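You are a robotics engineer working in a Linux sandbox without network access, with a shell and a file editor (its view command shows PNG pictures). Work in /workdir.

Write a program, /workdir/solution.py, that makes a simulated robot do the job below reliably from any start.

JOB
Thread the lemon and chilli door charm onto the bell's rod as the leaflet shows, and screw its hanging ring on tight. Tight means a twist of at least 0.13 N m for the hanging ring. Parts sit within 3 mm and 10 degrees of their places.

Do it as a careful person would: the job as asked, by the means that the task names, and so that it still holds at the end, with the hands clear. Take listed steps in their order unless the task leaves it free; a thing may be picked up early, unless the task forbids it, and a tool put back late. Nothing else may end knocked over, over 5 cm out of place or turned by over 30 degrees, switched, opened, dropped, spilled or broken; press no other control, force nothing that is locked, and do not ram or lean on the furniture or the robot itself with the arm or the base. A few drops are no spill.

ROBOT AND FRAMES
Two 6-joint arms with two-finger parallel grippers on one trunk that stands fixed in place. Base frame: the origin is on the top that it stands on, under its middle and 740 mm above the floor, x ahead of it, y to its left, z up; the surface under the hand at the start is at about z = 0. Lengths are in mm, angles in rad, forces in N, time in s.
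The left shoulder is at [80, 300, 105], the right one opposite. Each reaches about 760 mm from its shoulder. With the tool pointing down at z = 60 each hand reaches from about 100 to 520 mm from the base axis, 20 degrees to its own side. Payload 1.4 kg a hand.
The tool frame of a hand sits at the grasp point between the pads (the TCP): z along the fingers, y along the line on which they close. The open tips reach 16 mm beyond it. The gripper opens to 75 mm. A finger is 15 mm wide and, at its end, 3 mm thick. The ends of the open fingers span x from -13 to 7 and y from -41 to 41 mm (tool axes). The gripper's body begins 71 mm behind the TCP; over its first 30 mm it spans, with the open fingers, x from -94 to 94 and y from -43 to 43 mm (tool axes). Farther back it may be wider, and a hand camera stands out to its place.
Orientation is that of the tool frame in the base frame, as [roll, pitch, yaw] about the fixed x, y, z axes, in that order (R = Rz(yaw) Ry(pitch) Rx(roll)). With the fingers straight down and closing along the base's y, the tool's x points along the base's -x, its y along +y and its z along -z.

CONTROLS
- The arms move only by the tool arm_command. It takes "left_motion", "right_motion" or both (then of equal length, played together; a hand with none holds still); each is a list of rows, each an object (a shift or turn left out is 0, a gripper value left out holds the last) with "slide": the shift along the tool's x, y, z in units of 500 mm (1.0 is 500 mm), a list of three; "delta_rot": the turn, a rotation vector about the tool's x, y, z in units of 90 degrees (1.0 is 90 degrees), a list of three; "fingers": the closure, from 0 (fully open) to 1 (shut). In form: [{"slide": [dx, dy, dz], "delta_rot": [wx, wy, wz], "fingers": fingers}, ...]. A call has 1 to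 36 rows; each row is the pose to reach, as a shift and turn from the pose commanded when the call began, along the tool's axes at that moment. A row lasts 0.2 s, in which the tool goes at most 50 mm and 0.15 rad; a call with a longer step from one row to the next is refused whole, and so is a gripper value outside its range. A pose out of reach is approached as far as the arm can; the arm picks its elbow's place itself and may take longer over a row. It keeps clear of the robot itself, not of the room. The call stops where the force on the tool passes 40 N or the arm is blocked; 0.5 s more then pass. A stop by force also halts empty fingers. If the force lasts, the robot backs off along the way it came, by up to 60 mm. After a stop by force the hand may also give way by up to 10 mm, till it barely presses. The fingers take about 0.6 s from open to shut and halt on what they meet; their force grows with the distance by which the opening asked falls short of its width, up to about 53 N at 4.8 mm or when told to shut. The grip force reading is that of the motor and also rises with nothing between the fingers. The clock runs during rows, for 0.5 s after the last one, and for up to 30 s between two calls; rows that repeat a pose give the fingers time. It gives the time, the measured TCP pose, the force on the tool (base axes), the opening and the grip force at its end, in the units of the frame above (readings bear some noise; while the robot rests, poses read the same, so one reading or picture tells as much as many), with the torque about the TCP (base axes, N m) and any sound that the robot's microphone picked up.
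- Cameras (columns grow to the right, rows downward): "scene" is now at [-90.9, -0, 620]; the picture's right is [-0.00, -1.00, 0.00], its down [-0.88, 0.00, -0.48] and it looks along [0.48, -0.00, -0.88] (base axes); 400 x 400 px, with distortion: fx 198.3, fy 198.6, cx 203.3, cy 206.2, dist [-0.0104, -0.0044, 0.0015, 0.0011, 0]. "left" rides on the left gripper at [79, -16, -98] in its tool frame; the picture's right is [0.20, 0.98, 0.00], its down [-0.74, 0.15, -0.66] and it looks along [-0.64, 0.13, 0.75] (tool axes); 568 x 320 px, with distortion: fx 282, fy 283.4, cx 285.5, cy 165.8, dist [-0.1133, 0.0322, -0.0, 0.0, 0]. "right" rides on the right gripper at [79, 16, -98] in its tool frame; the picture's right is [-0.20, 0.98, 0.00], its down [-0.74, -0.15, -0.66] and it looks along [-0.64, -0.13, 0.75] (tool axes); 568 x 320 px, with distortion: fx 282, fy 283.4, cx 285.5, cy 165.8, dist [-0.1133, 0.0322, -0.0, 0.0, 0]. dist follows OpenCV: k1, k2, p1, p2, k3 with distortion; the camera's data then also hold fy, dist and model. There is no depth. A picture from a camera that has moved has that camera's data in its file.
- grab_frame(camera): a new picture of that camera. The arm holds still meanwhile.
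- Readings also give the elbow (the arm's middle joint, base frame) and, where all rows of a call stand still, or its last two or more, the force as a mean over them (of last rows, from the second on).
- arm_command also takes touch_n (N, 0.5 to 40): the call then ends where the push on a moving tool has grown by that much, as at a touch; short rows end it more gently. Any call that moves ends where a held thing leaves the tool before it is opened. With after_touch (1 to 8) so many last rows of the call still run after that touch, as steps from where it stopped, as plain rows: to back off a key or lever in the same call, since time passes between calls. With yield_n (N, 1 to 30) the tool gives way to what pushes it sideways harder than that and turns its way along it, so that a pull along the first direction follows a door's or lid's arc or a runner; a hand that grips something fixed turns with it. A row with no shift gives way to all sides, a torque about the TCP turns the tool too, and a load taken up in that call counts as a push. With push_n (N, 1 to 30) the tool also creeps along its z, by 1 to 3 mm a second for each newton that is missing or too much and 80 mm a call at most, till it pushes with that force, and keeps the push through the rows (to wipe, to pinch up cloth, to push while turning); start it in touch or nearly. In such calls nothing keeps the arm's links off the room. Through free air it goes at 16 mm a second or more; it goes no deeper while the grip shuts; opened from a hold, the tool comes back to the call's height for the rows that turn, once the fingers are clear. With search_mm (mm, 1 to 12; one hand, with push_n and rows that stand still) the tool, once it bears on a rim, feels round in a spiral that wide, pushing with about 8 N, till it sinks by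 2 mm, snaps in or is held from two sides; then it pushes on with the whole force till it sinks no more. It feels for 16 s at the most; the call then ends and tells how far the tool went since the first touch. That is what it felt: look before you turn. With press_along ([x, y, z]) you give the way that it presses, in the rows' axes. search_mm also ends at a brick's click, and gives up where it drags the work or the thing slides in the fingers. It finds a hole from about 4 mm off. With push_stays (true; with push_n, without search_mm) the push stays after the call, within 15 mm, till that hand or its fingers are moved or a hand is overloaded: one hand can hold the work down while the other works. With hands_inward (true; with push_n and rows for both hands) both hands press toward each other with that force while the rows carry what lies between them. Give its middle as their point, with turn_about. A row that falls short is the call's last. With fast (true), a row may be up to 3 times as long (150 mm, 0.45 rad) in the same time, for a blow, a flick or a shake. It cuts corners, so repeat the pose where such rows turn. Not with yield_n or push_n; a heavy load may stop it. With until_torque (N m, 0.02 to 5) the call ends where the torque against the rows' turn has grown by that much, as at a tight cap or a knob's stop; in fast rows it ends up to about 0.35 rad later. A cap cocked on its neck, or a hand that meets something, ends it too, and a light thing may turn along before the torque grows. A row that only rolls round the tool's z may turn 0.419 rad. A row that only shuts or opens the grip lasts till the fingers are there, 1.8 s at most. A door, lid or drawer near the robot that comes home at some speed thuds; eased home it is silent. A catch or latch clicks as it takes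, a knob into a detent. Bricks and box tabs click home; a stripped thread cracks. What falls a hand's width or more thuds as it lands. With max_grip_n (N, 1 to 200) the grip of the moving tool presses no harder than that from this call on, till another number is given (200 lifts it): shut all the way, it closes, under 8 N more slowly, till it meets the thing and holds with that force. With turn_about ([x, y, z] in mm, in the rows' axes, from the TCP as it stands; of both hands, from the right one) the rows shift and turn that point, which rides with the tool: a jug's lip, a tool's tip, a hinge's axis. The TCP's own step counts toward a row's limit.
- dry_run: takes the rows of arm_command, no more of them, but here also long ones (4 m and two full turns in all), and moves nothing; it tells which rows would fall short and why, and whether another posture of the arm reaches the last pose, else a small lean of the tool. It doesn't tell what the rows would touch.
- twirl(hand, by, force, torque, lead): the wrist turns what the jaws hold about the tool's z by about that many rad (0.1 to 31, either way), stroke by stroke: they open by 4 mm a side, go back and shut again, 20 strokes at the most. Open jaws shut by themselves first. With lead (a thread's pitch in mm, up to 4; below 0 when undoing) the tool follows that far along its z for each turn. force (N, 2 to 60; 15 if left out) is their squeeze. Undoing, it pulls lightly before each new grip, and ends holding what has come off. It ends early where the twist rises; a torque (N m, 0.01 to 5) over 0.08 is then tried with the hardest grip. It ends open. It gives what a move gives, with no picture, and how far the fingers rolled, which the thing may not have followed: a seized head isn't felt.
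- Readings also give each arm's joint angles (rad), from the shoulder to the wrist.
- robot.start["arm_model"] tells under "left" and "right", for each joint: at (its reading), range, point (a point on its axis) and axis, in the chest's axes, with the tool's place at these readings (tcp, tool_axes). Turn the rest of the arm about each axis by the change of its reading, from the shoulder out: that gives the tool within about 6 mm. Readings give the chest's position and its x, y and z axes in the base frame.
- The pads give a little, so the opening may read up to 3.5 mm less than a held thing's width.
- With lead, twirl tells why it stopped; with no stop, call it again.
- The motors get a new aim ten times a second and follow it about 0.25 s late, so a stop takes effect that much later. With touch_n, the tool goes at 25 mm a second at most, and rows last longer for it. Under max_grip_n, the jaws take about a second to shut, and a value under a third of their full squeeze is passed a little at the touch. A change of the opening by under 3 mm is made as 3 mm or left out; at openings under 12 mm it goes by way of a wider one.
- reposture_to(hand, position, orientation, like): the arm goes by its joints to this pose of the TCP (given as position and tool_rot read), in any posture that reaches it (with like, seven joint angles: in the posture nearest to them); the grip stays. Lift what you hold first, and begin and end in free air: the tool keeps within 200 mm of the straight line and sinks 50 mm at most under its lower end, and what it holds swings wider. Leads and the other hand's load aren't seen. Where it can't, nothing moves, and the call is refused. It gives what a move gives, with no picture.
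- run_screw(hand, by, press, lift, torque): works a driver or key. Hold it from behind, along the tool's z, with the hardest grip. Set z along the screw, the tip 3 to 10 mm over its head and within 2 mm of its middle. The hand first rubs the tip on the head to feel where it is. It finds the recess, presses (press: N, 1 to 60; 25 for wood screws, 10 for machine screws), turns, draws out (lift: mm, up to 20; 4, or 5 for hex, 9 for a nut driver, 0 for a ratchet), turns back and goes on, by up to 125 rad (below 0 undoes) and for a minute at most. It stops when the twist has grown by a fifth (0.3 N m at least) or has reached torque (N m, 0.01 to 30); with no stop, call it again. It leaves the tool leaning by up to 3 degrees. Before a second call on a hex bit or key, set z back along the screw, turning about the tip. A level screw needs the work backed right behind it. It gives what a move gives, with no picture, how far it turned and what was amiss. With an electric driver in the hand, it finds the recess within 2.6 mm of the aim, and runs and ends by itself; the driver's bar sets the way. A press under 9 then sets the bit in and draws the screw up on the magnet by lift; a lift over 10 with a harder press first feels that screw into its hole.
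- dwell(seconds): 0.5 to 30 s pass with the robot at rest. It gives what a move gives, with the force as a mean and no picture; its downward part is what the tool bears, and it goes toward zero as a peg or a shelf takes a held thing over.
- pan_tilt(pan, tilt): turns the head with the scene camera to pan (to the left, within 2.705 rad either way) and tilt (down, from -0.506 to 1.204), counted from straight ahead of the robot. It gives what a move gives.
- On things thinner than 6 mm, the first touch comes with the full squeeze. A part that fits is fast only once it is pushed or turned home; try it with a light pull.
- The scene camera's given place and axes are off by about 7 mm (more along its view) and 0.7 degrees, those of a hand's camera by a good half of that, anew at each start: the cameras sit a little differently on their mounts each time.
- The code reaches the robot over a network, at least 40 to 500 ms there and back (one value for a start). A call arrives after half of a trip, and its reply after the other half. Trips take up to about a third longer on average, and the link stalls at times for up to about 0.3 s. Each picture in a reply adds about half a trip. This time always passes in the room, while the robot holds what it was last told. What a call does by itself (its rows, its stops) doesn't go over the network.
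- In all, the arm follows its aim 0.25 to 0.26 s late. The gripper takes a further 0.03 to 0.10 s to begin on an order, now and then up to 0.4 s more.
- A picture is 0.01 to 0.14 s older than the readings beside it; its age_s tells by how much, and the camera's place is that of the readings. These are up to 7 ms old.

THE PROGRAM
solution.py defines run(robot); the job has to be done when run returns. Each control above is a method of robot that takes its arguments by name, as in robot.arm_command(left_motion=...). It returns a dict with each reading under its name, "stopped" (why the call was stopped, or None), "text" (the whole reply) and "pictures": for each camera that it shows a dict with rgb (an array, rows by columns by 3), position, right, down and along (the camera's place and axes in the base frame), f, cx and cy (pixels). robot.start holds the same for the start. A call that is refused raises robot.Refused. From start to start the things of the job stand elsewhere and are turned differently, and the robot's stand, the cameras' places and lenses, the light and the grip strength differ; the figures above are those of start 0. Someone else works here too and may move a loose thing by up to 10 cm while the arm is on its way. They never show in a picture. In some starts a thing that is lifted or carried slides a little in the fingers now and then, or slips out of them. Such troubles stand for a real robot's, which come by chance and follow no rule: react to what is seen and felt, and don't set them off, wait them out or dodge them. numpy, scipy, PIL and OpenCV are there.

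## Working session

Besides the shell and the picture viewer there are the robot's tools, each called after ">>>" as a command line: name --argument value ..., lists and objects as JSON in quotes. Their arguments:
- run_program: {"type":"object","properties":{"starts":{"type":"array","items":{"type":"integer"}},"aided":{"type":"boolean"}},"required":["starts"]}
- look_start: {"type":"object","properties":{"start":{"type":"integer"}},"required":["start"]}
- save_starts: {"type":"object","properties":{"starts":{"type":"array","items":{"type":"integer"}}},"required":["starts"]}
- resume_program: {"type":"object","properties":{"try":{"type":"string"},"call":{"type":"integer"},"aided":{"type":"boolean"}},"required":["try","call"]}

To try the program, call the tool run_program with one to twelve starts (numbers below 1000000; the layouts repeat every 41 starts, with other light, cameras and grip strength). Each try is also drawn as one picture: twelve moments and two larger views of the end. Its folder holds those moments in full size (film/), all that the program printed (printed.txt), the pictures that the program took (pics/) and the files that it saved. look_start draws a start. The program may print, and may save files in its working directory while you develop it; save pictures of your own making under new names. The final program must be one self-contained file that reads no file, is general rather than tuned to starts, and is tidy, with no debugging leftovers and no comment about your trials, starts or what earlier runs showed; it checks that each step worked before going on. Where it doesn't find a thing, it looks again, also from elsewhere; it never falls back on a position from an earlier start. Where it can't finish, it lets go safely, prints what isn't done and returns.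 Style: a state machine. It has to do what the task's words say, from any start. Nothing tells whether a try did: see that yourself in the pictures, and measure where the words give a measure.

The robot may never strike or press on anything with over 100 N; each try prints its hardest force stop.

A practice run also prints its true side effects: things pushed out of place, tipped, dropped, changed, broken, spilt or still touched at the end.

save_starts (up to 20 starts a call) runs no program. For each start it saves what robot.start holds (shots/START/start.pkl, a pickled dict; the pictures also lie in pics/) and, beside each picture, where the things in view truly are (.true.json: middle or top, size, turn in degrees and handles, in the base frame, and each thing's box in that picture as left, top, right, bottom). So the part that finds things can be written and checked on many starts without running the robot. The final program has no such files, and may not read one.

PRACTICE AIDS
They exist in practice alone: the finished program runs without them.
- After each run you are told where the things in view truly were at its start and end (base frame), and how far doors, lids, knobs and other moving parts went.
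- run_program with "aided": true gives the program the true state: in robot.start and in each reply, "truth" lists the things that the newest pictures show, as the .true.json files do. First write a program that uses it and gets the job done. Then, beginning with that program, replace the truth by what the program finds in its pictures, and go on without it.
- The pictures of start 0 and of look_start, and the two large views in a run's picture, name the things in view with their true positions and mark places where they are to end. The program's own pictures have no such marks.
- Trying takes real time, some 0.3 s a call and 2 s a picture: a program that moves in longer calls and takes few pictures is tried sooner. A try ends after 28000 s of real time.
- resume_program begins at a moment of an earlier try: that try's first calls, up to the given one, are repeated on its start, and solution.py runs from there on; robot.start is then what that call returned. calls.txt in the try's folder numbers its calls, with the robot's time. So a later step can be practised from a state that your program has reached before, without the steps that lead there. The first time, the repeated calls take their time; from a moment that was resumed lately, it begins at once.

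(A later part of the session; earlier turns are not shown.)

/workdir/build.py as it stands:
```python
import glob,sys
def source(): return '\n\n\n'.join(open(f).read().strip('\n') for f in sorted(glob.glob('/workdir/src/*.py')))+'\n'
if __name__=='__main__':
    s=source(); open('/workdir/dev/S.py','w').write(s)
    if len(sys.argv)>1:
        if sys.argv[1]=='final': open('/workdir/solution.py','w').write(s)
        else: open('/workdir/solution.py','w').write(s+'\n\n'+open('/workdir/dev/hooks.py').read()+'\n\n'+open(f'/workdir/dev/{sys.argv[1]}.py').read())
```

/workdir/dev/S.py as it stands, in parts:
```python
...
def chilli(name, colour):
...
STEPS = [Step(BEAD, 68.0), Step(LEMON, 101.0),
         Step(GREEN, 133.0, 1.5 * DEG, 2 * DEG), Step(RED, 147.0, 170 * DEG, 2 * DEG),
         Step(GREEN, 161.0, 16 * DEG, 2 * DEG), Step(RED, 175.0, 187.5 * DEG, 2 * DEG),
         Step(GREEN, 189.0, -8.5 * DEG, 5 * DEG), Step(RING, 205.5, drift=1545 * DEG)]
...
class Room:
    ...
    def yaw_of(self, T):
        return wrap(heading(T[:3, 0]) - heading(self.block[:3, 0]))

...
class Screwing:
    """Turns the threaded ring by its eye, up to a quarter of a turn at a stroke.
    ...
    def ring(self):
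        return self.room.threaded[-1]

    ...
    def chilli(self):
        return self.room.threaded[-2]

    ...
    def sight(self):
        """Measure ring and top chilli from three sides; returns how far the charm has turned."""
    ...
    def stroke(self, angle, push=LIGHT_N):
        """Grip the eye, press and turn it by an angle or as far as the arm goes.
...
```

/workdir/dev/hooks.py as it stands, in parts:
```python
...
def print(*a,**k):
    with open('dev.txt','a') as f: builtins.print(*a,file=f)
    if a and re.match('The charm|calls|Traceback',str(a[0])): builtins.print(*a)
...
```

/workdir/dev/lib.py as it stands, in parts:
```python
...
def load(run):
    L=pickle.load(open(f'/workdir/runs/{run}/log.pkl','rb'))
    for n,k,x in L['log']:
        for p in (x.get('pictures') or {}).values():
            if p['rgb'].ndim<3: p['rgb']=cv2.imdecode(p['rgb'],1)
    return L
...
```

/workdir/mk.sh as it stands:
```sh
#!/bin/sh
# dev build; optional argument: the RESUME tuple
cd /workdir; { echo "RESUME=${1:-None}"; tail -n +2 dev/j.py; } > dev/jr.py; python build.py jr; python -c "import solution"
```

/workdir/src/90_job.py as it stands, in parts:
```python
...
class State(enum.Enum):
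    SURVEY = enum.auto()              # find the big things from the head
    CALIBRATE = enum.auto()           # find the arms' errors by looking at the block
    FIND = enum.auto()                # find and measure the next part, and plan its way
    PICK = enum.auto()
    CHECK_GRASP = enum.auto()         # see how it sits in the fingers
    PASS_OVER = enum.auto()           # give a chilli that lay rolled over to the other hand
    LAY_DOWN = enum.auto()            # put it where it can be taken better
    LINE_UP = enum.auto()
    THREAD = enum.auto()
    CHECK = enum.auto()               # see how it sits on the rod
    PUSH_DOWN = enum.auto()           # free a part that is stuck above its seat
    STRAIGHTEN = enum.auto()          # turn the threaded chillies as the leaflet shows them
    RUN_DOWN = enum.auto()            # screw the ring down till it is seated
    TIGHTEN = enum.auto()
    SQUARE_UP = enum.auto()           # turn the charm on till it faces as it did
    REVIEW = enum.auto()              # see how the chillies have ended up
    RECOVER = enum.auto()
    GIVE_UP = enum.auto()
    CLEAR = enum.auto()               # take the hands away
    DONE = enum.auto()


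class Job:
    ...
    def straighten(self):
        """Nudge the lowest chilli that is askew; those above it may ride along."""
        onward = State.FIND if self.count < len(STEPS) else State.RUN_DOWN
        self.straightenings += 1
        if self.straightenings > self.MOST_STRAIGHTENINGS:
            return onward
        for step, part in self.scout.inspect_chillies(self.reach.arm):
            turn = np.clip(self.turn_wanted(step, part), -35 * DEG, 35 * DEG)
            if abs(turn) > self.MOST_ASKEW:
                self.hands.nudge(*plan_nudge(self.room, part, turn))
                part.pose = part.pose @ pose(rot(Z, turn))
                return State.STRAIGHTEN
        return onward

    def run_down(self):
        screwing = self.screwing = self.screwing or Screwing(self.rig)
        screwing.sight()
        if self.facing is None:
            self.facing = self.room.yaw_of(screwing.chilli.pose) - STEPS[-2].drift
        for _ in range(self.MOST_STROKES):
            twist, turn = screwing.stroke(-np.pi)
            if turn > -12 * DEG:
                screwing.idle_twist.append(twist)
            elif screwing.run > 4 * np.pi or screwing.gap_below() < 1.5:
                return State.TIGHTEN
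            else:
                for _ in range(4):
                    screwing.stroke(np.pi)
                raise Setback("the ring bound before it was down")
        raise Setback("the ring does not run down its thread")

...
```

```bash
cd /workdir && ls start0 start0/pics; python - <<'E'
import json,glob
for f in glob.glob('shots/0/pics/*scene*.true.json'):
    d=json.load(open(f)); print(d.keys())
    for t in d['things']: print(t)
E
```

```text
start0:
pics

start0/pics:
000_left.json
000_left.png
000_right.json
000_right.png
000_scene.json
000_scene.png
dict_keys(['time_s', 'things'])
{'name': 'coal bead', 'centre': [378.0, 241.0, 10.0], 'size': [23.0, 23.0, 16.0], 'yaw': 75.0, 'tilt': 139, 'foot_top_z': [-6.0, 26.0], 'box': [138, 174, 145, 180]}
{'name': 'resin lemon', 'centre': [250.0, 259.0, 35.0], 'size': [45.0, 45.0, 50.0], 'yaw': 50.0, 'tilt': 0, 'foot_top_z': [10.0, 60.0], 'box': [121, 195, 135, 209]}
{'name': 'resin chilli', 'centre': [192.0, -208.0, 11.0], 'size': [99.0, 21.0, 14.0], 'yaw': -84.0, 'tilt': 0, 'foot_top_z': [4.0, 18.0], 'box': [250, 217, 277, 224]}
{'name': 'resin chilli', 'centre': [321.0, -209.0, 11.0], 'size': [99.0, 21.0, 14.0], 'yaw': -95.0, 'tilt': 0, 'foot_top_z': [4.0, 18.0], 'box': [247, 187, 272, 192]}
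{'name': 'resin chilli', 'centre': [133.0, -206.0, 7.0], 'size': [99.0, 21.0, 14.0], 'yaw': -76.0, 'tilt': 0, 'foot_top_z': [0.0, 14.0], 'box': [252, 232, 278, 243]}
{'name': 'resin chilli', 'centre': [278.0, -209.0, 11.0], 'size': [99.0, 21.0, 14.0], 'yaw': -86.0, 'tilt': 0, 'foot_top_z': [4.0, 18.0], 'box': [247, 196, 273, 203]}
{'name': 'resin chilli', 'centre': [360.0, -211.0, 11.0], 'size': [99.0, 21.0, 14.0], 'yaw': 94.0, 'tilt': 0, 'foot_top_z': [4.0, 18.0], 'box': [247, 178, 271, 184]}
{'name': 'hanging ring', 'centre': [338.0, 200.0, 8.0], 'size': [31.0, 15.0, 43.0], 'yaw': 179.0, 'tilt': 90, 'foot_top_z': [-6.0, 21.0], 'box': [145, 183, 157, 188]}
{'name': 'chilli tray', 'centre': [276.0, -210.0, 6.0], 'size': [170.0, 240.0, 12.0], 'yaw': -90.0, 'tilt': 0, 'foot_top_z': [0.0, 12.0], 'box': [235, 174, 292, 232]}
{'name': 'lemon board', 'centre': [246.0, 190.0, 12.0], 'size': [170.0, 160.0, 24.0], 'yaw': -90.0, 'tilt': 0, 'foot_top_z': [0.0, 24.0], 'box': [121, 188, 176, 228]}
{'name': 'charm leaflet', 'centre': [529.0, 34.0, 133.0], 'size': [420.0, 193.0, 265.0], 'yaw': -86.0, 'tilt': 0, 'foot_top_z': [0.0, 265.0], 'box': [129, 77, 256, 170]}
{'name': 'bell rod', 'centre': [236.0, -10.0, 114.0], 'size': [56.0, 56.0, 188.0], 'yaw': -90.0, 'tilt': 0, 'foot_top_z': [20.0, 208.0], 'box': [198, 174, 214, 214]}
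{'name': 'threading block', 'centre': [236.0, -10.0, 14.0], 'size': [130.0, 130.0, 28.0], 'yaw': -90.0, 'tilt': 0, 'foot_top_z': [0.0, 28.0], 'box': [187, 192, 225, 227]}
```

```bash
cd /workdir && grep -n "def plan_nudge" -A48 solution.py; grep -n "def nudge" -A22 solution.py; grep -n "def inspect_rod" -A75 solution.py
```

```text
1839:def plan_nudge(room, part, turn):
1840-    """An arm, and the way on which its shut fingers push a threaded chilli round by one end."""
1841-    def spun(angles):
1842-        return about(place(room.rod), rot(Z, np.sign(turn) * angles))
1843-
1844-    end, aside, tilt, roll = grid(range(3), *(np.arange(*span) * DEG for span in
1845-                                              [(-75, 76, 15), (50, 111, 10), (-90, 91, 45)]))
1846-    points = mapped(part.pose, np.array([POD[8], POD[7], STEM[1]])[end, :3])
1847-    R = tool_axes(heading(place(room.rod) - points) + aside, tilt) @ rot(Z, roll)
1848-    tools = pose(R, points - turned(R, 12 * Z))
1849-    angles = np.r_[np.linspace(-12 * DEG, abs(turn), 6), abs(turn) - 10 * DEG]
1850-    best = -np.inf, None, None
1851-    for arm in room.arms:
1852-        merit = ease(arm, arm.solve(spun(angles - 8 * DEG)[:, None] @ tools)).min(axis=0)
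1853-        for (k,) in best_first(merit, 200):
1854-            behind = spun(np.arange(-45, 1) * DEG) @ tools[k]
1855-            touch = np.argmax(ball_gap(moved_balls(behind, hand_balls(arm.side, 0)),
1856-                                       part.balls()) < 0)
1857-            arc = spun(angles) @ behind[touch]
1858-            way = np.array([arc[0] @ pose(p=-45 * Z), *arc, arc[-1] @ pose(p=-45 * Z)])
1859-            q = arm.solve(way)
1860-            spare = room.spare(arm, q, 0, [part]).min()
1861-            value = min(spare, 5) + ease(arm, q).min()
1862-            if touch > 0 and spare > 0 and value > best[0]:
1863-                best = value, arm, way
1864-    if best[1] is None:
1865-        raise Setback(f"the {part.kind.name} can't be reached on the rod")
1866-    return best[1:]
1867-
1868-
1869-class Planner:
1870-    """Finds ways to bring one step's part onto the rod.  The idle arm is taken to be parked."""
1871-
1872-    def __init__(self, room, step):
1873-        self.room, self.step, self.kind = room, step, step.kind
1874-        self.grips = grips_for(step.kind)
1875-        self.rests = step.kind.rests[[0, 2] if step.kind.round else [0]]    # for laying it down
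1876-        self.slack = 0.0              # how far the margins are narrowed, for want of room
1877-        self.failures = []            # the reaches on which a part could not be picked up
1878-        self.onward = {arm: np.array([self.descent(arm, tool, width).merit if cost < MAKESHIFT
1879-                                      else -np.inf for tool, width, cost in zip(*self.grips)])
1880-                       for arm in room.arms}
1881-
1882-    def gap(self, arm, tools, width, part=None, carried=None):
1883-        """The room to spare round the arm; carried is the part's pose in the tool frame."""
1884-        carried = None if carried is None else moved_balls(carried, self.kind.balls)
1885-        return self.room.spare(arm, arm.solve(tools), width, [part], carried, self.slack)
1886-
1887-    def tip_in_sight(self, arm, tools):
124:def nudged(T, step):
125-    """T shifted by step[:3] and turned about its own origin by step[3:]."""
126-    return pose(rot(step[..., 3:]) @ axes(T), place(T) + step[..., :3])
127-
128-
129-def step_between(A, B):
130-    """The step by which A has to be nudged to become B."""
131-    turn = rotvec(axes(B) @ np.swapaxes(axes(A), -1, -2))
132-    return np.concatenate([place(B) - place(A), turn], axis=-1)
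133-
134-
135-def about(point, R):
136-    """The motion that turns by R about a point."""
137-    return pose(R, point - turned(R, point))
138-
139-
140-def tool_axes(azimuth, tilt):
141-    """Fingers down, then tilted toward the azimuth; they close along a level line."""
142-    return rot(Z, azimuth) @ rot(-Y, tilt) @ np.diag([-1.0, 1.0, -1.0])
143-
144-
145-def grid(*ranges):
146-    """All combinations of the ranges' values, as one flat array for each range."""
--
2372:    def nudge(self, arm, way):
2373-        """Push a threaded chilli round; the way's last two poses lead off it."""
2374-        rig = self.rig
2375-        rig.park(self.room.other(arm))
2376-        rig.grip(arm)
2377-        rig.travel(arm, arm.solve(way[0]))
2378-        arm.way_out = [way[1], way[0]]
2379-        if not (rig.glide(arm, way[1], mm=6, shake=0.9) and rig.glide(arm, *way[2:-2], mm=3)):
2380-            raise Setback(f"the {arm.name} hand was stopped on its way to the chilli")
2381-        arm.way_out = list(way[-2:])
2382-        rig.withdraw(arm)
2383-        rig.set_opening(arm, FULL_OPENING)
2384-
2385-
2386-# ------------------------------------------------------------------------------ screwing
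2387-
2388-class Screwing:
2389-    """Turns the threaded ring by its eye, up to a quarter of a turn at a stroke.
2390-
2391-    The bell stands loose in the block.  Once the ring is seated, the whole charm turns with it,
2392-    unless the bell is pressed down hard enough to hold against the twist.
2393-    """
2394-
1651:    def inspect_rod(self, step, arm):
1652-        """Measure a step's part on the rod; None if it shows from no side."""
1653-        heights = np.arange(step.seat, ROD_TOP + 4, 4)
1654-        yaws = [0.0] if step.kind.round else np.arange(45) * 8 * DEG
1655-        along = 0 * X if step.yaw is None else self.room.on_rod(0, step.yaw)[:3, 0]
1656-        for view in self.rod_views(arm, step.seat, (175, 230), along):
1657-            part = find_on_rod([view], self.room, step.kind, heights, yaws)
1658-            if part.score > 0.45:
1659-                return part
1660-        return None
1661-
1662-    def inspect_chillies(self, arm):
1663-        """Measure how the threaded chillies are turned; the upper ones hide the lower ones."""
1664-        room = self.room
1665-        stack = [(step, part) for step, part in zip(STEPS, room.threaded) if part.kind in CHILLIES]
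1666-        middle = np.mean([step.seat for step, _ in stack]) - 8
1667-        views = list(self.rod_views(arm, middle, (205, 250), 0 * X))
1668-        if not views:
1669-            raise Setback("there is no place from which to see the chillies")
1670-        for step, part in reversed(stack):
1671-            seen = find_on_rod(views, room, part.kind, [step.seat], np.arange(45) * 8 * DEG)
1672-            if seen.score < 0.35:
1673-                raise Setback(f"a {part.kind.name} does not show on the rod")
1674-            part.pose = room.on_rod(step.seat, room.yaw_of(seen.pose))
1675-            for view in views:
1676-                view.hide(part.kind.shapes, seen.pose)
1677-        return stack
1678-
1679-    def take_stock(self, view):
1680-        """Bring the list of loose parts up to date with a picture; returns the parts seen."""
1681-        room = self.room
1682-        view.hidden = view.hidden | clutter(view, room)
1683-        found = spot_parts(view, room, self.rig.rng)
1684-
1685-        def in_view(points):
1686-            return well_seen(view, room, points) & view.shows(view.pixels(points), 1)
1687-
1688-        def outdated(part):
1689-            if any(new.kind is part.kind and norm(place(new.pose) - place(part.pose)) < 16
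1690-                   for new in found):
1691-                return True
1692-            return in_view(part.balls()[:, :3]).all() and not colour_shows(view, part)
1693-
1694-        room.loose = [part for part in room.loose if not outdated(part)] + found
1695-        room.seen |= in_view(TABLE_SPOTS[:, None] + hoop(8 * Z, Z, 35, 6)).all(axis=1)
1696-        return found
1697-
1698-    def search(self, kind, near):
1699-        """Look over the table, outward from a point, till a part of that kind is known."""
1700-        room = self.room
1701-        left = room.gap(np.c_[TABLE_SPOTS + 40 * Z, 0 * TABLE_SPOTS[:, 0]][:, None]) > 5
1702-        left &= room.on_table(TABLE_SPOTS, 35)
1703-        while not any(part.kind is kind for part in room.loose):
1704-            left &= ~room.seen
1705-            if not left.any():
1706-                room.seen[:] = False
1707-                raise Setback(f"no {kind.name} is in sight", weight=7)
1708-            spot = TABLE_SPOTS[left][np.argmin(norm(TABLE_SPOTS[left] - near))]
1709-            left &= norm(TABLE_SPOTS - spot) > 45
1710-            self.peer(spot, (270, 340), (-10, 25))
1711-        return [part for part in room.loose if part.kind is kind]
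1712-
1713-    def inspect(self, part):
1714-        """Measure a part in close pictures from different sides; returns it as measured.
1715-
1716-        A round part's axis is sure only from a picture that looks into its hole.
1717-        """
1718-        kind, views, guesses, sights, measured = part.kind, [], [], [], False
1719-
1720-        def merit(sight):
1721-            value = novelty(sight, sights) - sight[:, 2]
1722-            if kind.round:
1723-                value += 2 * ramp(np.abs(sight @ part.pose[:3, 2]), 0.4, 0.7)
1724-            return value
1725-
1726-        for _ in range(4):
```

```bash
cd /workdir && grep -n "^def find_on_rod" -A42 solution.py; grep -h -B1 -A3 "   nudge" runs/0[5-7]*/dev.txt | grep -v "^--" | grep "stack\|nudge" | cut -c1-150 | head -70
```

```text
1575:def find_on_rod(views, room, kind, heights, yaws):
1576-    """The part that fits best on the rod at about one of the heights and yaws."""
1577-    height, yaw = grid(heights, yaws)
1578-    poses = room.on_rod(height, yaw)
1579-    overlap, bodies = np.zeros(len(poses)), []
1580-    for view in views:
1581-        like = np.where(view.hidden, 0, np.sign(kind.shapes[0].colour(view.image) - 0.4))
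1582-        overlap += [like[view.cover_balls(balls) > 0].sum()
1583-                    for balls in moved_balls(poses, kind.balls * [1, 1, 1, 0.75])]
1584-    while len(bodies) < 4 and overlap.max() > -np.inf:
1585-        k = np.argmax(overlap)
1586-        alike = (np.abs(height - height[k]) < 5) & (np.abs(wrap(yaw - yaw[k])) < 14 * DEG)
1587-        overlap[alike] = -np.inf
1588-        bodies.append(Body(kind.shapes, poses[k], (1.5, 1.5, 3, DEG, DEG, 10 * DEG)))
1589-        fit(bodies[-1:], views, (round(6 * views[0].scale(place(poses[k]))), 6, 4, 3, 2))
1590-    body = max(bodies, key=lambda body: body.support + body.closeness)
1591-    return Part(kind, body.pose, body.support)
1592-
1593-
1594-def levelled(part):
1595-    """A part's pose, set straight as far as it lies nearly as it would on a flat top."""
1596-    T = part.pose
1597-    if part.kind in CHILLIES and not part.roll():
1598-        T = T @ pose(rot(X, -np.arctan2(T[2, 1], T[2, 2])))
1599-    ups = (part.kind.rests[:1] @ look_alikes(part.kind, 1))[:, 2, :3]
1600-    up = ups[np.argmax(ups @ T[2, :3])]
1601-    if angle_between(up, T[2, :3]) > (9 if part.kind.round else 4) * DEG:
1602-        return T
1603-    return T @ pose(swing(up, T[2, :3]))
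1604-
1605-
1606-def novelty(sight, earlier):
1607-    """A merit for lines of sight that differ from the earlier ones."""
1608-    return 2 * angle_between(sight[:, None], np.reshape(earlier, (-1, 3))).min(axis=1, initial=0.8)
1609-
1610-
1611-class Scout:
1612-    """Keeps track of the loose parts with the hands' cameras."""
1613-
1614-    def __init__(self, rig):
1615-        self.rig, self.room = rig, rig.room
1616-
1617-    def view_of(self, target, distances, tilts, merit, first=None):
   stack [-1, -2, -4, -4, -5] [0.62, 0.76, 0.5, 0.75, 0.68] true [-2, -2, -3, -4, -4] ring [287.0, 140.0, 219.0] y-169.0 t0
   nudge left az26 t0 r-60 [316. 165. 190.]
   stack [-1, -3, 0, -3, -4] [0.68, 0.74, 0.55, 0.73, 0.65] true [-2, -2, -3, -4, -4] ring [287.0, 140.0, 219.0] y-169.0 t0
   INJECT 726 ['glide', 'nudge', 'g', 'straighten']
   nudge left az32 t0 r-60 [296. 181. 176.]
   stack [-3, -3, -4, -5, -7] [0.67, 0.78, 0.56, 0.74, 0.73] true [-3, -3, -4, -5, -6] ring [287.0, 140.0, 218.0] y-170.0 t0
   nudge left az32 t0 r-60 [296. 181. 176.]
   stack [-2, -3, -4, -1, -4] [0.64, 0.76, 0.58, 0.76, 0.59] true [-3, -3, -4, -1, -3] ring [287.0, 140.0, 218.0] y-170.0 t0
   stack [-166, -168, -169, -165, -170] [0.69, 0.61, 0.68, 0.68, 0.71] true [-167, -167, -168, -166, -170] ring [286.0, 140.0, 217.0] y-170.0 t0
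   nudge right az122 t45 r-90 [288. 103. 134.]
   stack [] [0.69, 0.61, 0.68, 0.68, 0.71] true [-163, -163, -165, -162, -166] ring [286.0, 139.0, 217.0] y-166.0 t0
   stack [-163, -164, -164, -162, -167] [0.62, 0.56, 0.64, 0.67, 0.74] true [-163, -163, -165, -162, -166] ring [286.0, 139.0, 217.0] y-166.0 t0
   nudge right az15 t45 rnan [287. 103. 134.]
   stack [-166, -166, -167, -164, -169] [0.71, 0.66, 0.7, 0.72, 0.78] true [-166, -166, -167, -165, -169] ring [286.0, 141.0, 217.0] y-169.0 t0
   nudge right az123 t45 r-90 [289. 103. 134.]
   stack [-160, -160, -161, -159, -163] [0.73, 0.7, 0.62, 0.76, 0.81] true [-160, -160, -162, -159, -163] ring [287.0, 139.0, 217.0] y-163.0 t0
   INJECT 924 ['glide', 'withdraw', 'nudge', 'g']
   nudge right az18 t45 r90 [289. 103. 134.]
   stack [-156, -156, -157, -155, -159] [0.69, 0.65, 0.68, 0.67, 0.84] true [-156, -156, -158, -155, -159] ring [286.0, 139.0, 217.0] y-159.0 t0
   nudge right az22 t45 r90 [292. 103. 134.]
   stack [] [0.69, 0.65, 0.68, 0.67, 0.84] true [-157, -158, -159, -157, -160] ring [286.0, 139.0, 217.0] y-160.0 t0
   INJECT 968 ['travel', 'nudge', 'g', 'straighten']
   nudge right az21 t45 r90 [291. 103. 134.]
   stack [-157, -158, -160, -155, -161] [0.64, 0.62, 0.66, 0.68, 0.69] true [-157, -158, -159, -157, -160] ring [286.0, 139.0, 217.0] y-160.0 t0
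   nudge right az-3 t45 r90 [295. 104. 134.]
   stack [-160, -160, -162, -159, -163] [0.7, 0.71, 0.66, 0.72, 0.81] true [-160, -160, -162, -159, -163] ring [286.0, 139.0, 217.0] y-163.0 t0
   nudge right az18 t45 r90 [289. 103. 134.]
   stack [-163, -163, -164, -161, -166] [0.72, 0.73, 0.68, 0.75, 0.79] true [-163, -163, -165, -162, -166] ring [286.0, 139.0, 217.0] y-166.0 t0
   nudge right az16 t45 r90 [287. 103. 134.]
   stack [-168, -169, -169, -167, -171] [0.72, 0.72, 0.73, 0.73, 0.78] true [-168, -169, -170, -168, -171] ring [286.0, 141.0, 217.0] y-172.0 t0
   nudge right az120 t45 r-90 [287. 103. 134.]
   stack [-8, -7, -7, -7, -6] [0.73, 0.75, 0.54, 0.77, 0.71] true [-8, -6, -6, -6, -6] ring [287.0, 40.0, 218.0] y-169.0 t0
   nudge right az50 t76 r44 [277.  -1. 134.]
   stack [5, 7, 6, 6, 7] [0.78, 0.81, 0.74, 0.74, 0.73] true [5, 7, 7, 6, 7] ring [287.0, 40.0, 218.0] y-169.0 t0
   nudge left az-126 t0 r70 [271.  77. 148.]
   stack [5, -5, -3, -4, -3] [0.75, 0.8, 0.58, 0.77, 0.73] true [5, -3, -3, -3, -3] ring [287.0, 40.0, 218.0] y-169.0 t0
   stack [3, -6, -6, -6, -5] [0.76, 0.84, 0.72, 0.76, 0.76] true [2, -6, -6, -6, -5] ring [287.0, 40.0, 217.0] y102.0 t0
   nudge left az-9 t60 r0 [264.  10. 148.]
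   stack [5, -3, -2, -4, -2] [0.65, 0.76, 0.59, 0.78, 0.71] true [6, -2, -2, -3, -2] ring [286.0, 39.0, 217.0] y105.0 t0
   nudge left az-100 t0 r50 [276.  75. 134.]
   stack [5, -4, -4, -5, -3] [0.69, 0.76, 0.6, 0.74, 0.76] true [5, -3, -3, -4, -3] ring [287.0, 40.0, 217.0] y104.0 t0
   stack [-117, -127, -126, -129, -126] [0.57, 0.62, 0.59, 0.58, 0.65] true [-116, -125, -125, -126, -125] ring [286.0, 40.0, 217.0] y-168.0 t0
   nudge left az-63 t76 r44 [250.  56. 134.]
   stack [-113, -121, -122, -125, -123] [0.65, 0.58, 0.57, 0.6, 0.65] true [-113, -121, -121, -122, -122] ring [286.0, 40.0, 217.0] y-165.0 t0
   nudge left az-74 t76 r44 [249.  53. 134.]
   stack [-110, -120, -118, -122, -119] [0.75, 0.63, 0.68, 0.65, 0.72] true [-110, -118, -118, -119, -118] ring [286.0, 40.0, 217.0] y-161.0 t0
   nudge left az-70 t76 r44 [248.  50. 134.]
   stack [-108, -116, -118, -117, -116] [0.53, 0.59, 0.62, 0.53, 0.69] true [-108, -116, -116, -117, -116] ring [286.0, 40.0, 217.0] y-159.0 t0
   nudge left az-68 t76 r44 [247.  49. 134.]
   stack [] [0.53, 0.59, 0.62, 0.53, 0.69] true [-104, -112, -113, -114, -113] ring [285.0, 40.0, 217.0] y-156.0 t0
   stack [-105, -113, -114, -116, -114] [0.65, 0.6, 0.55, 0.59, 0.65] true [-104, -112, -113, -114, -113] ring [285.0, 40.0, 217.0] y-156.0 t0
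   nudge left az-65 t76 r44 [247.  47. 134.]
   stack [] [0.65, 0.6, 0.55, 0.59, 0.65] true [-101, -110, -110, -111, -110] ring [285.0, 40.0, 217.0] y-153.0 t0
   stack [-103, -112, -112, -111, -110] [0.45, 0.57, 0.57, 0.52, 0.66] true [-101, -110, -110, -111, -110] ring [285.0, 40.0, 217.0] y-153.0 t0
   nudge left az-63 t76 r44 [247.  45. 134.]
   stack [-99, -108, -109, -111, -108] [0.55, 0.62, 0.65, 0.6, 0.74] true [-98, -107, -107, -108, -107] ring [285.0, 40.0, 217.0] y-150.0 t0
   nudge left az-72 t76 r44 [246.  41. 134.]
   stack [-97, -105, -107, -106, -106] [0.51, 0.57, 0.58, 0.61, 0.69] true [-97, -105, -105, -106, -105] ring [285.0, 40.0, 217.0] y-148.0 t0
   nudge left az-70 t76 r44 [246.  40. 134.]
   stack [-97, -104, -106, -106, -106] [0.55, 0.68, 0.57, 0.59, 0.73] true [-95, -103, -103, -104, -104] ring [285.0, 40.0, 217.0] y-147.0 t0
   nudge left az-70 t76 r44 [246.  40. 134.]
   stack [-38, -38, -38, -39, -42] [0.76, 0.85, 0.72, 0.81, 0.79] true [-38, -38, -38, -40, -42] ring [286.0, -10.0, 217.0] y-8.0 t0
   nudge right az-33 t0 r70 [257. -39. 132.]
   stack [-34, -33, -33, -34, -37] [0.77, 0.84, 0.64, 0.71, 0.81] true [-34, -33, -34, -35, -37] ring [286.0, -11.0, 217.0] y-4.0 t0
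   nudge right az-35 t0 r70 [264. -45. 132.]
   stack [-29, -28, -29, -30, -33] [0.76, 0.8, 0.72, 0.77, 0.84] true [-29, -28, -29, -30, -32] ring [286.0, -11.0, 217.0] y1.0 t0
   INJECT 632 ['glide', 'withdraw', 'nudge', 'g']
   nudge right az-33 t0 r70 [266. -46. 132.]
   stack [-24, -23, -23, -25, -27] [0.74, 0.86, 0.76, 0.74, 0.82] true [-24, -23, -24, -25, -27] ring [286.0, -11.0, 217.0] y6.0 t0
   nudge right az-30 t0 r70 [268. -47. 132.]
```

```bash
cd /workdir; ls runs/068_start594/*.pkl; grep -n "hangi" -A70 runs/068_start594/dev.txt | tail -75 | cut -c1-190
```

```text
runs/068_start594/log.pkl
runs/068_start594/state_120.pkl
runs/068_start594/state_129.pkl
runs/068_start594/state_163.pkl
runs/068_start594/state_169.pkl
runs/068_start594/state_183.pkl
runs/068_start594/state_187.pkl
runs/068_start594/state_217.pkl
runs/068_start594/state_222.pkl
runs/068_start594/state_235.pkl
runs/068_start594/state_239.pkl
runs/068_start594/state_267.pkl
runs/068_start594/state_274.pkl
runs/068_start594/state_287.pkl
runs/068_start594/state_292.pkl
runs/068_start594/state_323.pkl
runs/068_start594/state_330.pkl
runs/068_start594/state_343.pkl
runs/068_start594/state_347.pkl
runs/068_start594/state_36.pkl
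runs/068_start594/state_383.pkl
runs/068_start594/state_389.pkl
runs/068_start594/state_417.pkl
runs/068_start594/state_47.pkl
runs/068_start594/state_61.pkl
runs/068_start594/state_649.pkl
runs/068_start594/state_661.pkl
runs/068_start594/state_86.pkl
runs/068_start594/state_90.pkl
88:  963 #389 find [20s cpu 3] hangi [285. 430.   9.] err [-0.6  3.2  0.1] tilt 109/110 yaw 1 0.94 left az71 t-10 r6 w30+16
89-  982 #396 pick [19s cpu 0] 
90:  982 #397 check_grasp [0s cpu 0] w 28.4 hangi [293. 435.  73.] err [-0.9  3.4  3.7] tilt 110/110 yaw -180
91-   sight 0.87 0.78 [115.  47.] [22. 12.] miss [-1.1 -1.9 10.8] lean [-2.1  0.2] tip [291.6 140.9 206.7]
92-   sight 0.88 0.78 [117.  51.] [20. 13.] miss [1.9 0.2 8.5] lean [-0.5  0.1] tip [291.4 140.3 206.6]
93-   sight 0.86 0.85 [117.  46.] [22. 13.] miss [ 0.4 -0.3  6.6] lean [-0.1 -0.1] tip [291.3 140.2 206.4]
94- 1007 #411 line_up [25s cpu 0] az-31 t97 r-41 depth 17
95- 1010 #414 thread [4s cpu 0] 
96: 1023 #417 check [13s cpu 0] hangi [289. 140. 219.] err [ 2.8  0.7 -1.9] tilt 0/0 yaw -179 0.96 z 204.5 yaw -30.2 rod [286.0, 139.0, 114.0] y-90.0 t0
97-   stack [2, 3, 3, 2, 5] [0.72, 0.79, 0.73, 0.8, 0.86] true [2, 3, 2, 3, 6] ring [286.0, 139.0, 221.0] y59.0 t0
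98- 1037 #423 straighten [14s cpu 1] 
99-   ring 200.1 gap 3.1 yaw 59 xy [289.4 139. ] chilli -93 turn 0 [0.86, 0.54] | 199.0 59.0 0 [-95, 98, -74, 81, -89] -90.0
100-   ring 199.9 gap 3.1 yaw 17 xy [289. 139.] chilli -94 turn -1 [0.9, 0.57] | 199.0 18.0 0 [-96, 97, -74, 80, -89] -91.0
101-   = stroke [-3.14] twist 0.16 w ['az-4', 4.6, 4.6, 4.6] 
102-   ring 199.7 gap 3.3 yaw 108 xy [289.3 138.6] chilli -96 turn -2 [0.89, 0.56] | 199.0 -72.0 0 [-98, 96, -76, 79, -91] -92.0
103-   = stroke [-3.14] twist 0.16 w ['az45', 28.0, 28.0, 28.0] 
104-   ring 199.7 gap 2.9 yaw 18 xy [289.8 138.7] chilli -96 turn 0 [0.89, 0.56] | 198.0 -162.0 0 [-98, 95, -76, 78, -92] -93.0
105-   = stroke [-3.14] twist 0.23 w ['az46', 4.6, 4.6, 4.6] 
106-   ring 199.2 gap 2.9 yaw -71 xy [289.7 138.9] chilli -97 turn -1 [0.89, 0.57] | 198.0 108.0 0 [-99, 94, -77, 77, -92] -94.0
107-   = stroke [-3.14] twist 0.15 w ['az45', 28.0, 28.0, 28.0] 
108-   ring 199.1 gap 2.7 yaw 18 xy [290.1 139.3] chilli -98 turn -1 [0.87, 0.56] | 198.0 18.0 0 [-100, 94, -77, 77, -93] -94.0
109-   = stroke [-3.14] twist 0.12 w ['az47', 4.6, 4.6, 4.6] 
110-   ring 199.4 gap 2.5 yaw -71 xy [289.6 139.3] chilli -99 turn -1 [0.89, 0.55] | 198.0 -72.0 0 [-100, 93, -78, 76, -93] -94.0
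111-   = stroke [-3.14] twist 0.1 w ['az45', 28.0, 28.0, 28.0] 
112-   ring 198.6 gap 2.3 yaw 17 xy [290.  139.9] chilli -100 turn -1 [0.9, 0.58] | 198.0 -162.0 0 [-102, 93, -78, 76, -93] -95.0
113-   = stroke [-3.14] twist 0.14 w ['az46', 4.4, 4.4, 4.4] 
114-   ring 198.7 gap 2.3 yaw -71 xy [289.7 139.1] chilli -100 turn 0 [0.92, 0.55] | 197.0 108.0 0 [-102, 93, -79, 76, -94] -95.0
115-   = stroke [-3.14] twist 0.17 w ['az45', 28.0, 28.0, 28.0] 
116-   ring 198.2 gap 2.0 yaw 17 xy [290.1 139.5] chilli -100 turn 0 [0.89, 0.56] | 197.0 18.0 0 [-102, 93, -79, 76, -94] -95.0
117-   = stroke [-3.14] twist 0.19 w ['az46', 4.4, 4.4, 4.4] 
118-   ring 198.3 gap 1.8 yaw -71 xy [289.8 139.3] chilli -101 turn -1 [0.91, 0.56] | 197.0 -72.0 0 [-103, 92, -79, 75, -95] -96.0
119-   = stroke [-3.14] twist 0.06 w ['az45', 28.0, 28.0, 28.0] 
120-   ring 197.7 gap 1.5 yaw 17 xy [290.  139.7] chilli -101 turn 0 [0.89, 0.56] | 197.0 -162.0 0 [-103, 92, -80, 75, -95] -96.0
121-   = stroke [-3.14] twist 0.2 w ['az46', 4.6, 4.6, 4.6] 
122-   ring 197.8 gap 1.4 yaw -71 xy [289.9 139.5] chilli -102 turn 0 [0.92, 0.56] | 197.0 108.0 0 [-104, 92, -80, 74, -95] -96.0
123-   = stroke [-3.14] twist 0.1 w ['az45', 28.0, 28.0, 28.0] 
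124-   ring 197.6 gap 1.2 yaw 17 xy [289.9 139.7] chilli -102 turn 0 [0.88, 0.59] | 196.0 18.0 0 [-104, 91, -80, 74, -95] -96.0
125-   = stroke [-3.14] twist 0.17 w ['az47', 4.4, 4.4, 4.4] 
126-   ring 197.5 gap 1.0 yaw -71 xy [289.6 139.5] chilli -103 turn 0 [0.9, 0.58] | 196.0 -72.0 0 [-105, 91, -81, 74, -96] -97.0
127-   = stroke [-3.14] twist 0.09 w ['az45', 28.0, 28.0, 28.0] 
128-   ring 197.2 gap 0.8 yaw 18 xy [289.7 139.8] chilli -103 turn 0 [0.88, 0.57] | 196.0 -162.0 0 [-105, 91, -81, 73, -96] -97.0
129-   = stroke [-3.14] twist 0.13 w ['az47', 4.6, 4.6, 4.6] 
130-   ring 197.1 gap 0.9 yaw -71 xy [289.6 139.5] chilli -104 turn -1 [0.9, 0.55] | 196.0 108.0 0 [-106, 90, -81, 73, -96] -97.0
131-   = stroke [-3.14] twist 0.13 w ['az45', 28.0, 28.0, 28.0] 
132-   ring 196.8 gap 0.7 yaw 18 xy [289.5 139.3] chilli -111 turn -7 [0.91, 0.55] | 196.0 18.0 0 [-114, 82, -89, 66, -104] -104.0
133-   = stroke [-3.14] twist 0.23 w ['az46', 4.6, 4.6, 4.6] 
134-   ring 196.8 gap 0.5 yaw -71 xy [289.6 139.1] chilli 177 turn -72 [0.91, 0.54] | 196.0 -72.0 0 [176, 12, -160, -5, -174] -175.0
135-   = stroke [-3.14] twist 0.25 w ['az45', 28.0, 28.0, 28.0] 
136- 1371 #649 run_down [334s cpu 7] 
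137-   ring 196.6 gap 0.5 yaw 18 xy [288.7 139.4] chilli 143 turn -33 [0.89, 0.62] | 196.0 -161.0 0 [143, -21, 168, -37, 153] 153.0
138-   = stroke [-3.14 15.  ] twist 0.58 w ['az47', 4.8, 4.8, 4.8] 
139- 1391 #661 tighten [20s cpu 0] 
140-   ring 197.1 gap 0.4 yaw -70 xy [288.3 138.9] chilli 55 turn -88 [0.9, 0.54] | 196.0 109.0 0 [53, -111, 78, -127, 64] 64.0
141-   = stroke [-4.22  0.5 ] twist 0.15 w ['az46', 28.0, 28.0, 28.0] 
142-   ring 196.7 gap 0.6 yaw 18 xy [289.  138.9] chilli -35 turn -90 [0.91, 0.58] | 196.0 18.0 0 [-37, 159, -12, 142, -27] -27.0
143-   = stroke [-2.68  0.5 ] twist 0.3 w ['az47', 4.6, 4.6, 4.6] 
144-   ring 196.6 gap 0.7 yaw -45 xy [289.4 138.5] chilli -98 turn -62 [0.91, 0.58] | 196.0 -44.0 0 [-100, 97, -75, 80, -89] -89.0
145-   = stroke [-1.1  0.5] twist 0.15 w ['az46', 28.0, 28.0, 28.0] 
146- 1440 #697 square_up [50s cpu 1] 
147-   stack [0, 0, 0, 0, -1] [0.63, 0.76, 0.76, 0.64, 0.83] true [2, 2, 1, 2, 1] ring [287.0, 139.0, 217.0] y-44.0 t0
148- 1454 #704 review [14s cpu 1] 
149-The charm is threaded and its ring is tight.
150- 1462 #706 clear [8s cpu 0] 
151-calls 706 t 1462.5 real 1674 cpu 56
```

```bash
cd /workdir && diff -r src src_bak17 && python - <<'E'
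import re
p='src/90_job.py'; s=open(p).read()
s=s.replace("""    RUN_DOWN = enum.auto()            # screw the ring down till it is seated
""","""    TURN_BACK = enum.auto()           # start the ring so that its eye will end as it is drawn
    RUN_DOWN = enum.auto()            # screw the ring down till it is seated
""")
s=s.replace("""onward = State.FIND if self.count < len(STEPS) else State.RUN_DOWN""","""onward = State.FIND if self.count < len(STEPS) else State.TURN_BACK""")
s=s.replace('''    def run_down(self):
        screwing = self.screwing = self.screwing or Screwing(self.rig)
        screwing.sight()
        if self.facing is None:
            self.facing = self.room.yaw_of(screwing.chilli.pose) - STEPS[-2].drift
        for _ in range''','''    def turn_back(self):
        screwing = self.screwing = self.screwing or Screwing(self.rig)
        screwing.sight()
        self.facing = self.room.yaw_of(screwing.chilli.pose) - STEPS[-2].drift
        for _ in range(5):
            turn = (STEPS[-1].drift - self.room.yaw_of(screwing.ring.pose)) % np.pi
            if abs(np.sin(turn)) < np.sin(self.MOST_ASKEW):
                break
            screwing.stroke(turn, 0.5)
        return State.RUN_DOWN

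    def run_down(self):
        screwing = self.screwing
        if not screwing.arm.way_out:
            screwing.sight()
        for _ in range''')
open(p,'w').write(s)
E
./mk.sh "('068_start594',417,417)"
```

```text
(no output)
```

>>> resume_program --try "068_start594" --call 417 --aided true

```text
start 594: the program ran to its end; ended at 1453 s after 276 calls; force stops 0; side effects: none; picture: runs/075_start594/film.png
truly, at the start (base frame, mm): resin lemon middle [348.0, 326.0, 35.0], turned -137.0 degrees; resin chilli middle [246.0, -83.0, 11.0], turned 86.0 degrees; resin chilli middle [371.0, -59.0, 11.0], turned -95.0 degrees; resin chilli middle [170.0, -95.0, 7.0], turned -112.0 degrees; resin chilli middle [328.0, -59.0, 11.0], turned -86.0 degrees; resin chilli middle [410.0, -61.0, 11.0], turned 94.0 degrees; hanging ring middle [285.0, 426.0, 9.0], turned 124.0 degrees; lemon board middle [281.0, 328.0, 12.0], turned -87.0 degrees; bell rod middle [286.0, 140.0, 114.0], turned -90.0 degrees; threading block middle [286.0, 140.0, 14.0], turned -90.0 degrees; charm leaflet middle [572.0, 162.0, 133.0], turned -88.0 degrees; chilli tray middle [326.0, -60.0, 6.0], turned -90.0 degrees
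truly, at the end (base frame, mm): coal bead middle [285.0, 141.0, 68.0], turned 83.0 degrees; resin lemon middle [286.0, 141.0, 101.0], turned 114.0 degrees; resin chilli middle [289.0, 138.0, 161.0], turned -74.0 degrees; resin chilli middle [284.0, 145.0, 175.0], turned 97.0 degrees; resin chilli middle [288.0, 137.0, 133.0], turned -89.0 degrees; resin chilli middle [285.0, 145.0, 147.0], turned 81.0 degrees; resin chilli middle [287.0, 138.0, 189.0], turned -99.0 degrees; hanging ring middle [286.0, 141.0, 217.0], turned -43.0 degrees; lemon board middle [281.0, 328.0, 12.0], turned -87.0 degrees; bell rod middle [286.0, 141.0, 114.0], turned -89.0 degrees; threading block middle [286.0, 140.0, 14.0], turned -90.0 degrees
The charm is threaded and its ring is tight.
calls 276 t 1452.7 real 857 cpu 13
```

```bash
cd /workdir; cut -c1-170 runs/075_start594/dev.txt | grep -v "= stroke \[-3.14\] " | head -60
```

```text
   stack [1, 2, 2, 2, 4] [0.79, 0.86, 0.8, 0.83, 0.88] true [2, 3, 2, 3, 6] ring [286.0, 139.0, 221.0] y59.0 t0
 1036 #423 straighten [13s cpu 1] 
   ring 199.8 gap 3.2 yaw 59 xy [289.5 138.6] chilli -94 turn 1 [0.85, 0.56] | 199.0 59.0 0 [-95, 98, -74, 81, -89] -90.0
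   ring 200.2 gap 3.6 yaw -73 xy [289.5 139.3] chilli -49 turn 44 [0.87, 0.61] | 199.0 107.0 0 [-50, 143, -28, 126, -44] -45.0
   = stroke [2.37 0.5 ] twist 0.04 w ['az-4', 4.6, 4.6, 4.6] 
   ring 199.9 gap 3.2 yaw 15 xy [289.4 139. ] chilli 39 turn 89 [0.91, 0.52] | 199.0 -165.0 0 [37, -130, 59, -147, 44] 43.0
   = stroke [1.54 0.5 ] twist -0.16 w ['az-46', 28.0, 28.0, 28.0] 
 1100 #457 turn_back [64s cpu 2] 
   ring 199.9 gap 3.3 yaw -71 xy [289.9 138.8] chilli 38 turn -2 [0.89, 0.52] | 199.0 108.0 0 [36, -131, 58, -148, 42] 41.0
   ring 199.3 gap 2.8 yaw 18 xy [290.3 139.1] chilli 38 turn 0 [0.89, 0.5] | 199.0 18.0 0 [36, -131, 58, -148, 42] 41.0
   ring 199.7 gap 2.9 yaw -71 xy [290.3 139. ] chilli 37 turn -1 [0.9, 0.51] | 198.0 -72.0 0 [35, -132, 57, -149, 42] 41.0
   ring 199.2 gap 2.6 yaw 18 xy [290.2 139.4] chilli 36 turn 0 [0.88, 0.54] | 198.0 -162.0 0 [35, -132, 57, -149, 41] 40.0
   ring 199.0 gap 2.5 yaw -71 xy [289.7 139.3] chilli 36 turn -1 [0.89, 0.52] | 198.0 108.0 0 [34, -132, 56, -150, 41] 40.0
   ring 198.8 gap 2.2 yaw 18 xy [289.8 139.5] chilli 35 turn 0 [0.88, 0.51] | 198.0 18.0 0 [34, -132, 56, -150, 41] 40.0
   ring 198.8 gap 1.9 yaw 107 xy [289.8 139. ] chilli 35 turn 0 [0.87, 0.52] | 198.0 -72.0 0 [33, -133, 56, -150, 40] 39.0
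   ring 198.6 gap 1.5 yaw 18 xy [289.5 139.6] chilli 35 turn -1 [0.89, 0.52] | 197.0 -162.0 0 [33, -133, 55, -150, 40] 39.0
   ring 198.2 gap 1.7 yaw -72 xy [289.6 139.3] chilli 34 turn -1 [0.9, 0.51] | 197.0 108.0 0 [32, -134, 55, -151, 39] 38.0
   ring 198.0 gap 1.2 yaw 17 xy [290.2 139.4] chilli 32 turn -1 [0.9, 0.52] | 197.0 18.0 0 [30, -134, 55, -151, 39] 38.0
   ring 198.0 gap 0.9 yaw -71 xy [289.5 139.4] chilli 32 turn -1 [0.92, 0.51] | 197.0 -72.0 0 [30, -135, 54, -152, 39] 37.0
   ring 197.7 gap 1.1 yaw 18 xy [290.1 139.7] chilli 31 turn 0 [0.91, 0.54] | 197.0 -162.0 0 [30, -135, 54, -152, 38] 37.0
   ring 197.6 gap 0.8 yaw 107 xy [289.6 139.3] chilli 31 turn 0 [0.89, 0.5] | 196.0 108.0 0 [29, -135, 53, -152, 38] 37.0
   ring 197.0 gap 0.5 yaw 18 xy [290.  139.8] chilli 30 turn -1 [0.92, 0.52] | 196.0 18.0 0 [28, -135, 53, -153, 38] 36.0
   ring 196.8 gap 0.4 yaw -72 xy [290.  139.6] chilli 30 turn 0 [0.91, 0.49] | 196.0 -72.0 0 [28, -136, 52, -153, 37] 36.0
   ring 197.0 gap 0.3 yaw 18 xy [289.5 139.9] chilli 28 turn -2 [0.91, 0.51] | 196.0 -162.0 0 [26, -138, 51, -155, 36] 35.0
   ring 196.9 gap 0.5 yaw -71 xy [289.7 139.9] chilli -9 turn -37 [0.9, 0.55] | 196.0 108.0 0 [-10, -174, 15, 170, 0] 0.0
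 1396 #661 run_down [296s cpu 7] 
   ring 196.5 gap 0.4 yaw 18 xy [288.9 139.3] chilli -35 turn -26 [0.9, 0.59] | 196.0 19.0 0 [-37, 159, -12, 143, -27] -27.0
   = stroke [-3.14 15.  ] twist 0.68 w ['az47', 4.8, 4.8, 4.8] 
 1415 #673 tighten [20s cpu 0] 
   ring 196.8 gap 0.7 yaw -44 xy [288.6 140.4] chilli -97 turn -62 [0.91, 0.56] | 196.0 -43.0 0 [-99, 97, -74, 81, -89] -89.0
   = stroke [-1.1  0.5] twist 0.17 w ['az46', 28.0, 28.0, 28.0] 
 1432 #685 square_up [16s cpu 0] 
   stack [1, 1, 1, 1, 0] [0.67, 0.77, 0.73, 0.71, 0.78] true [2, 3, 2, 2, 2] ring [286.0, 141.0, 217.0] y-43.0 t0
 1446 #692 review [14s cpu 1] 
The charm is threaded and its ring is tight.
 1453 #693 clear [7s cpu 0] 
calls 276 t 1452.7 real 857 cpu 13
```

```bash
cd /workdir && cp src_bak17/90_job.py src/90_job.py && diff -r src src_bak17 && python build.py final && cmp solution.py solution_final17.py && echo restored
```

```text
restored
```

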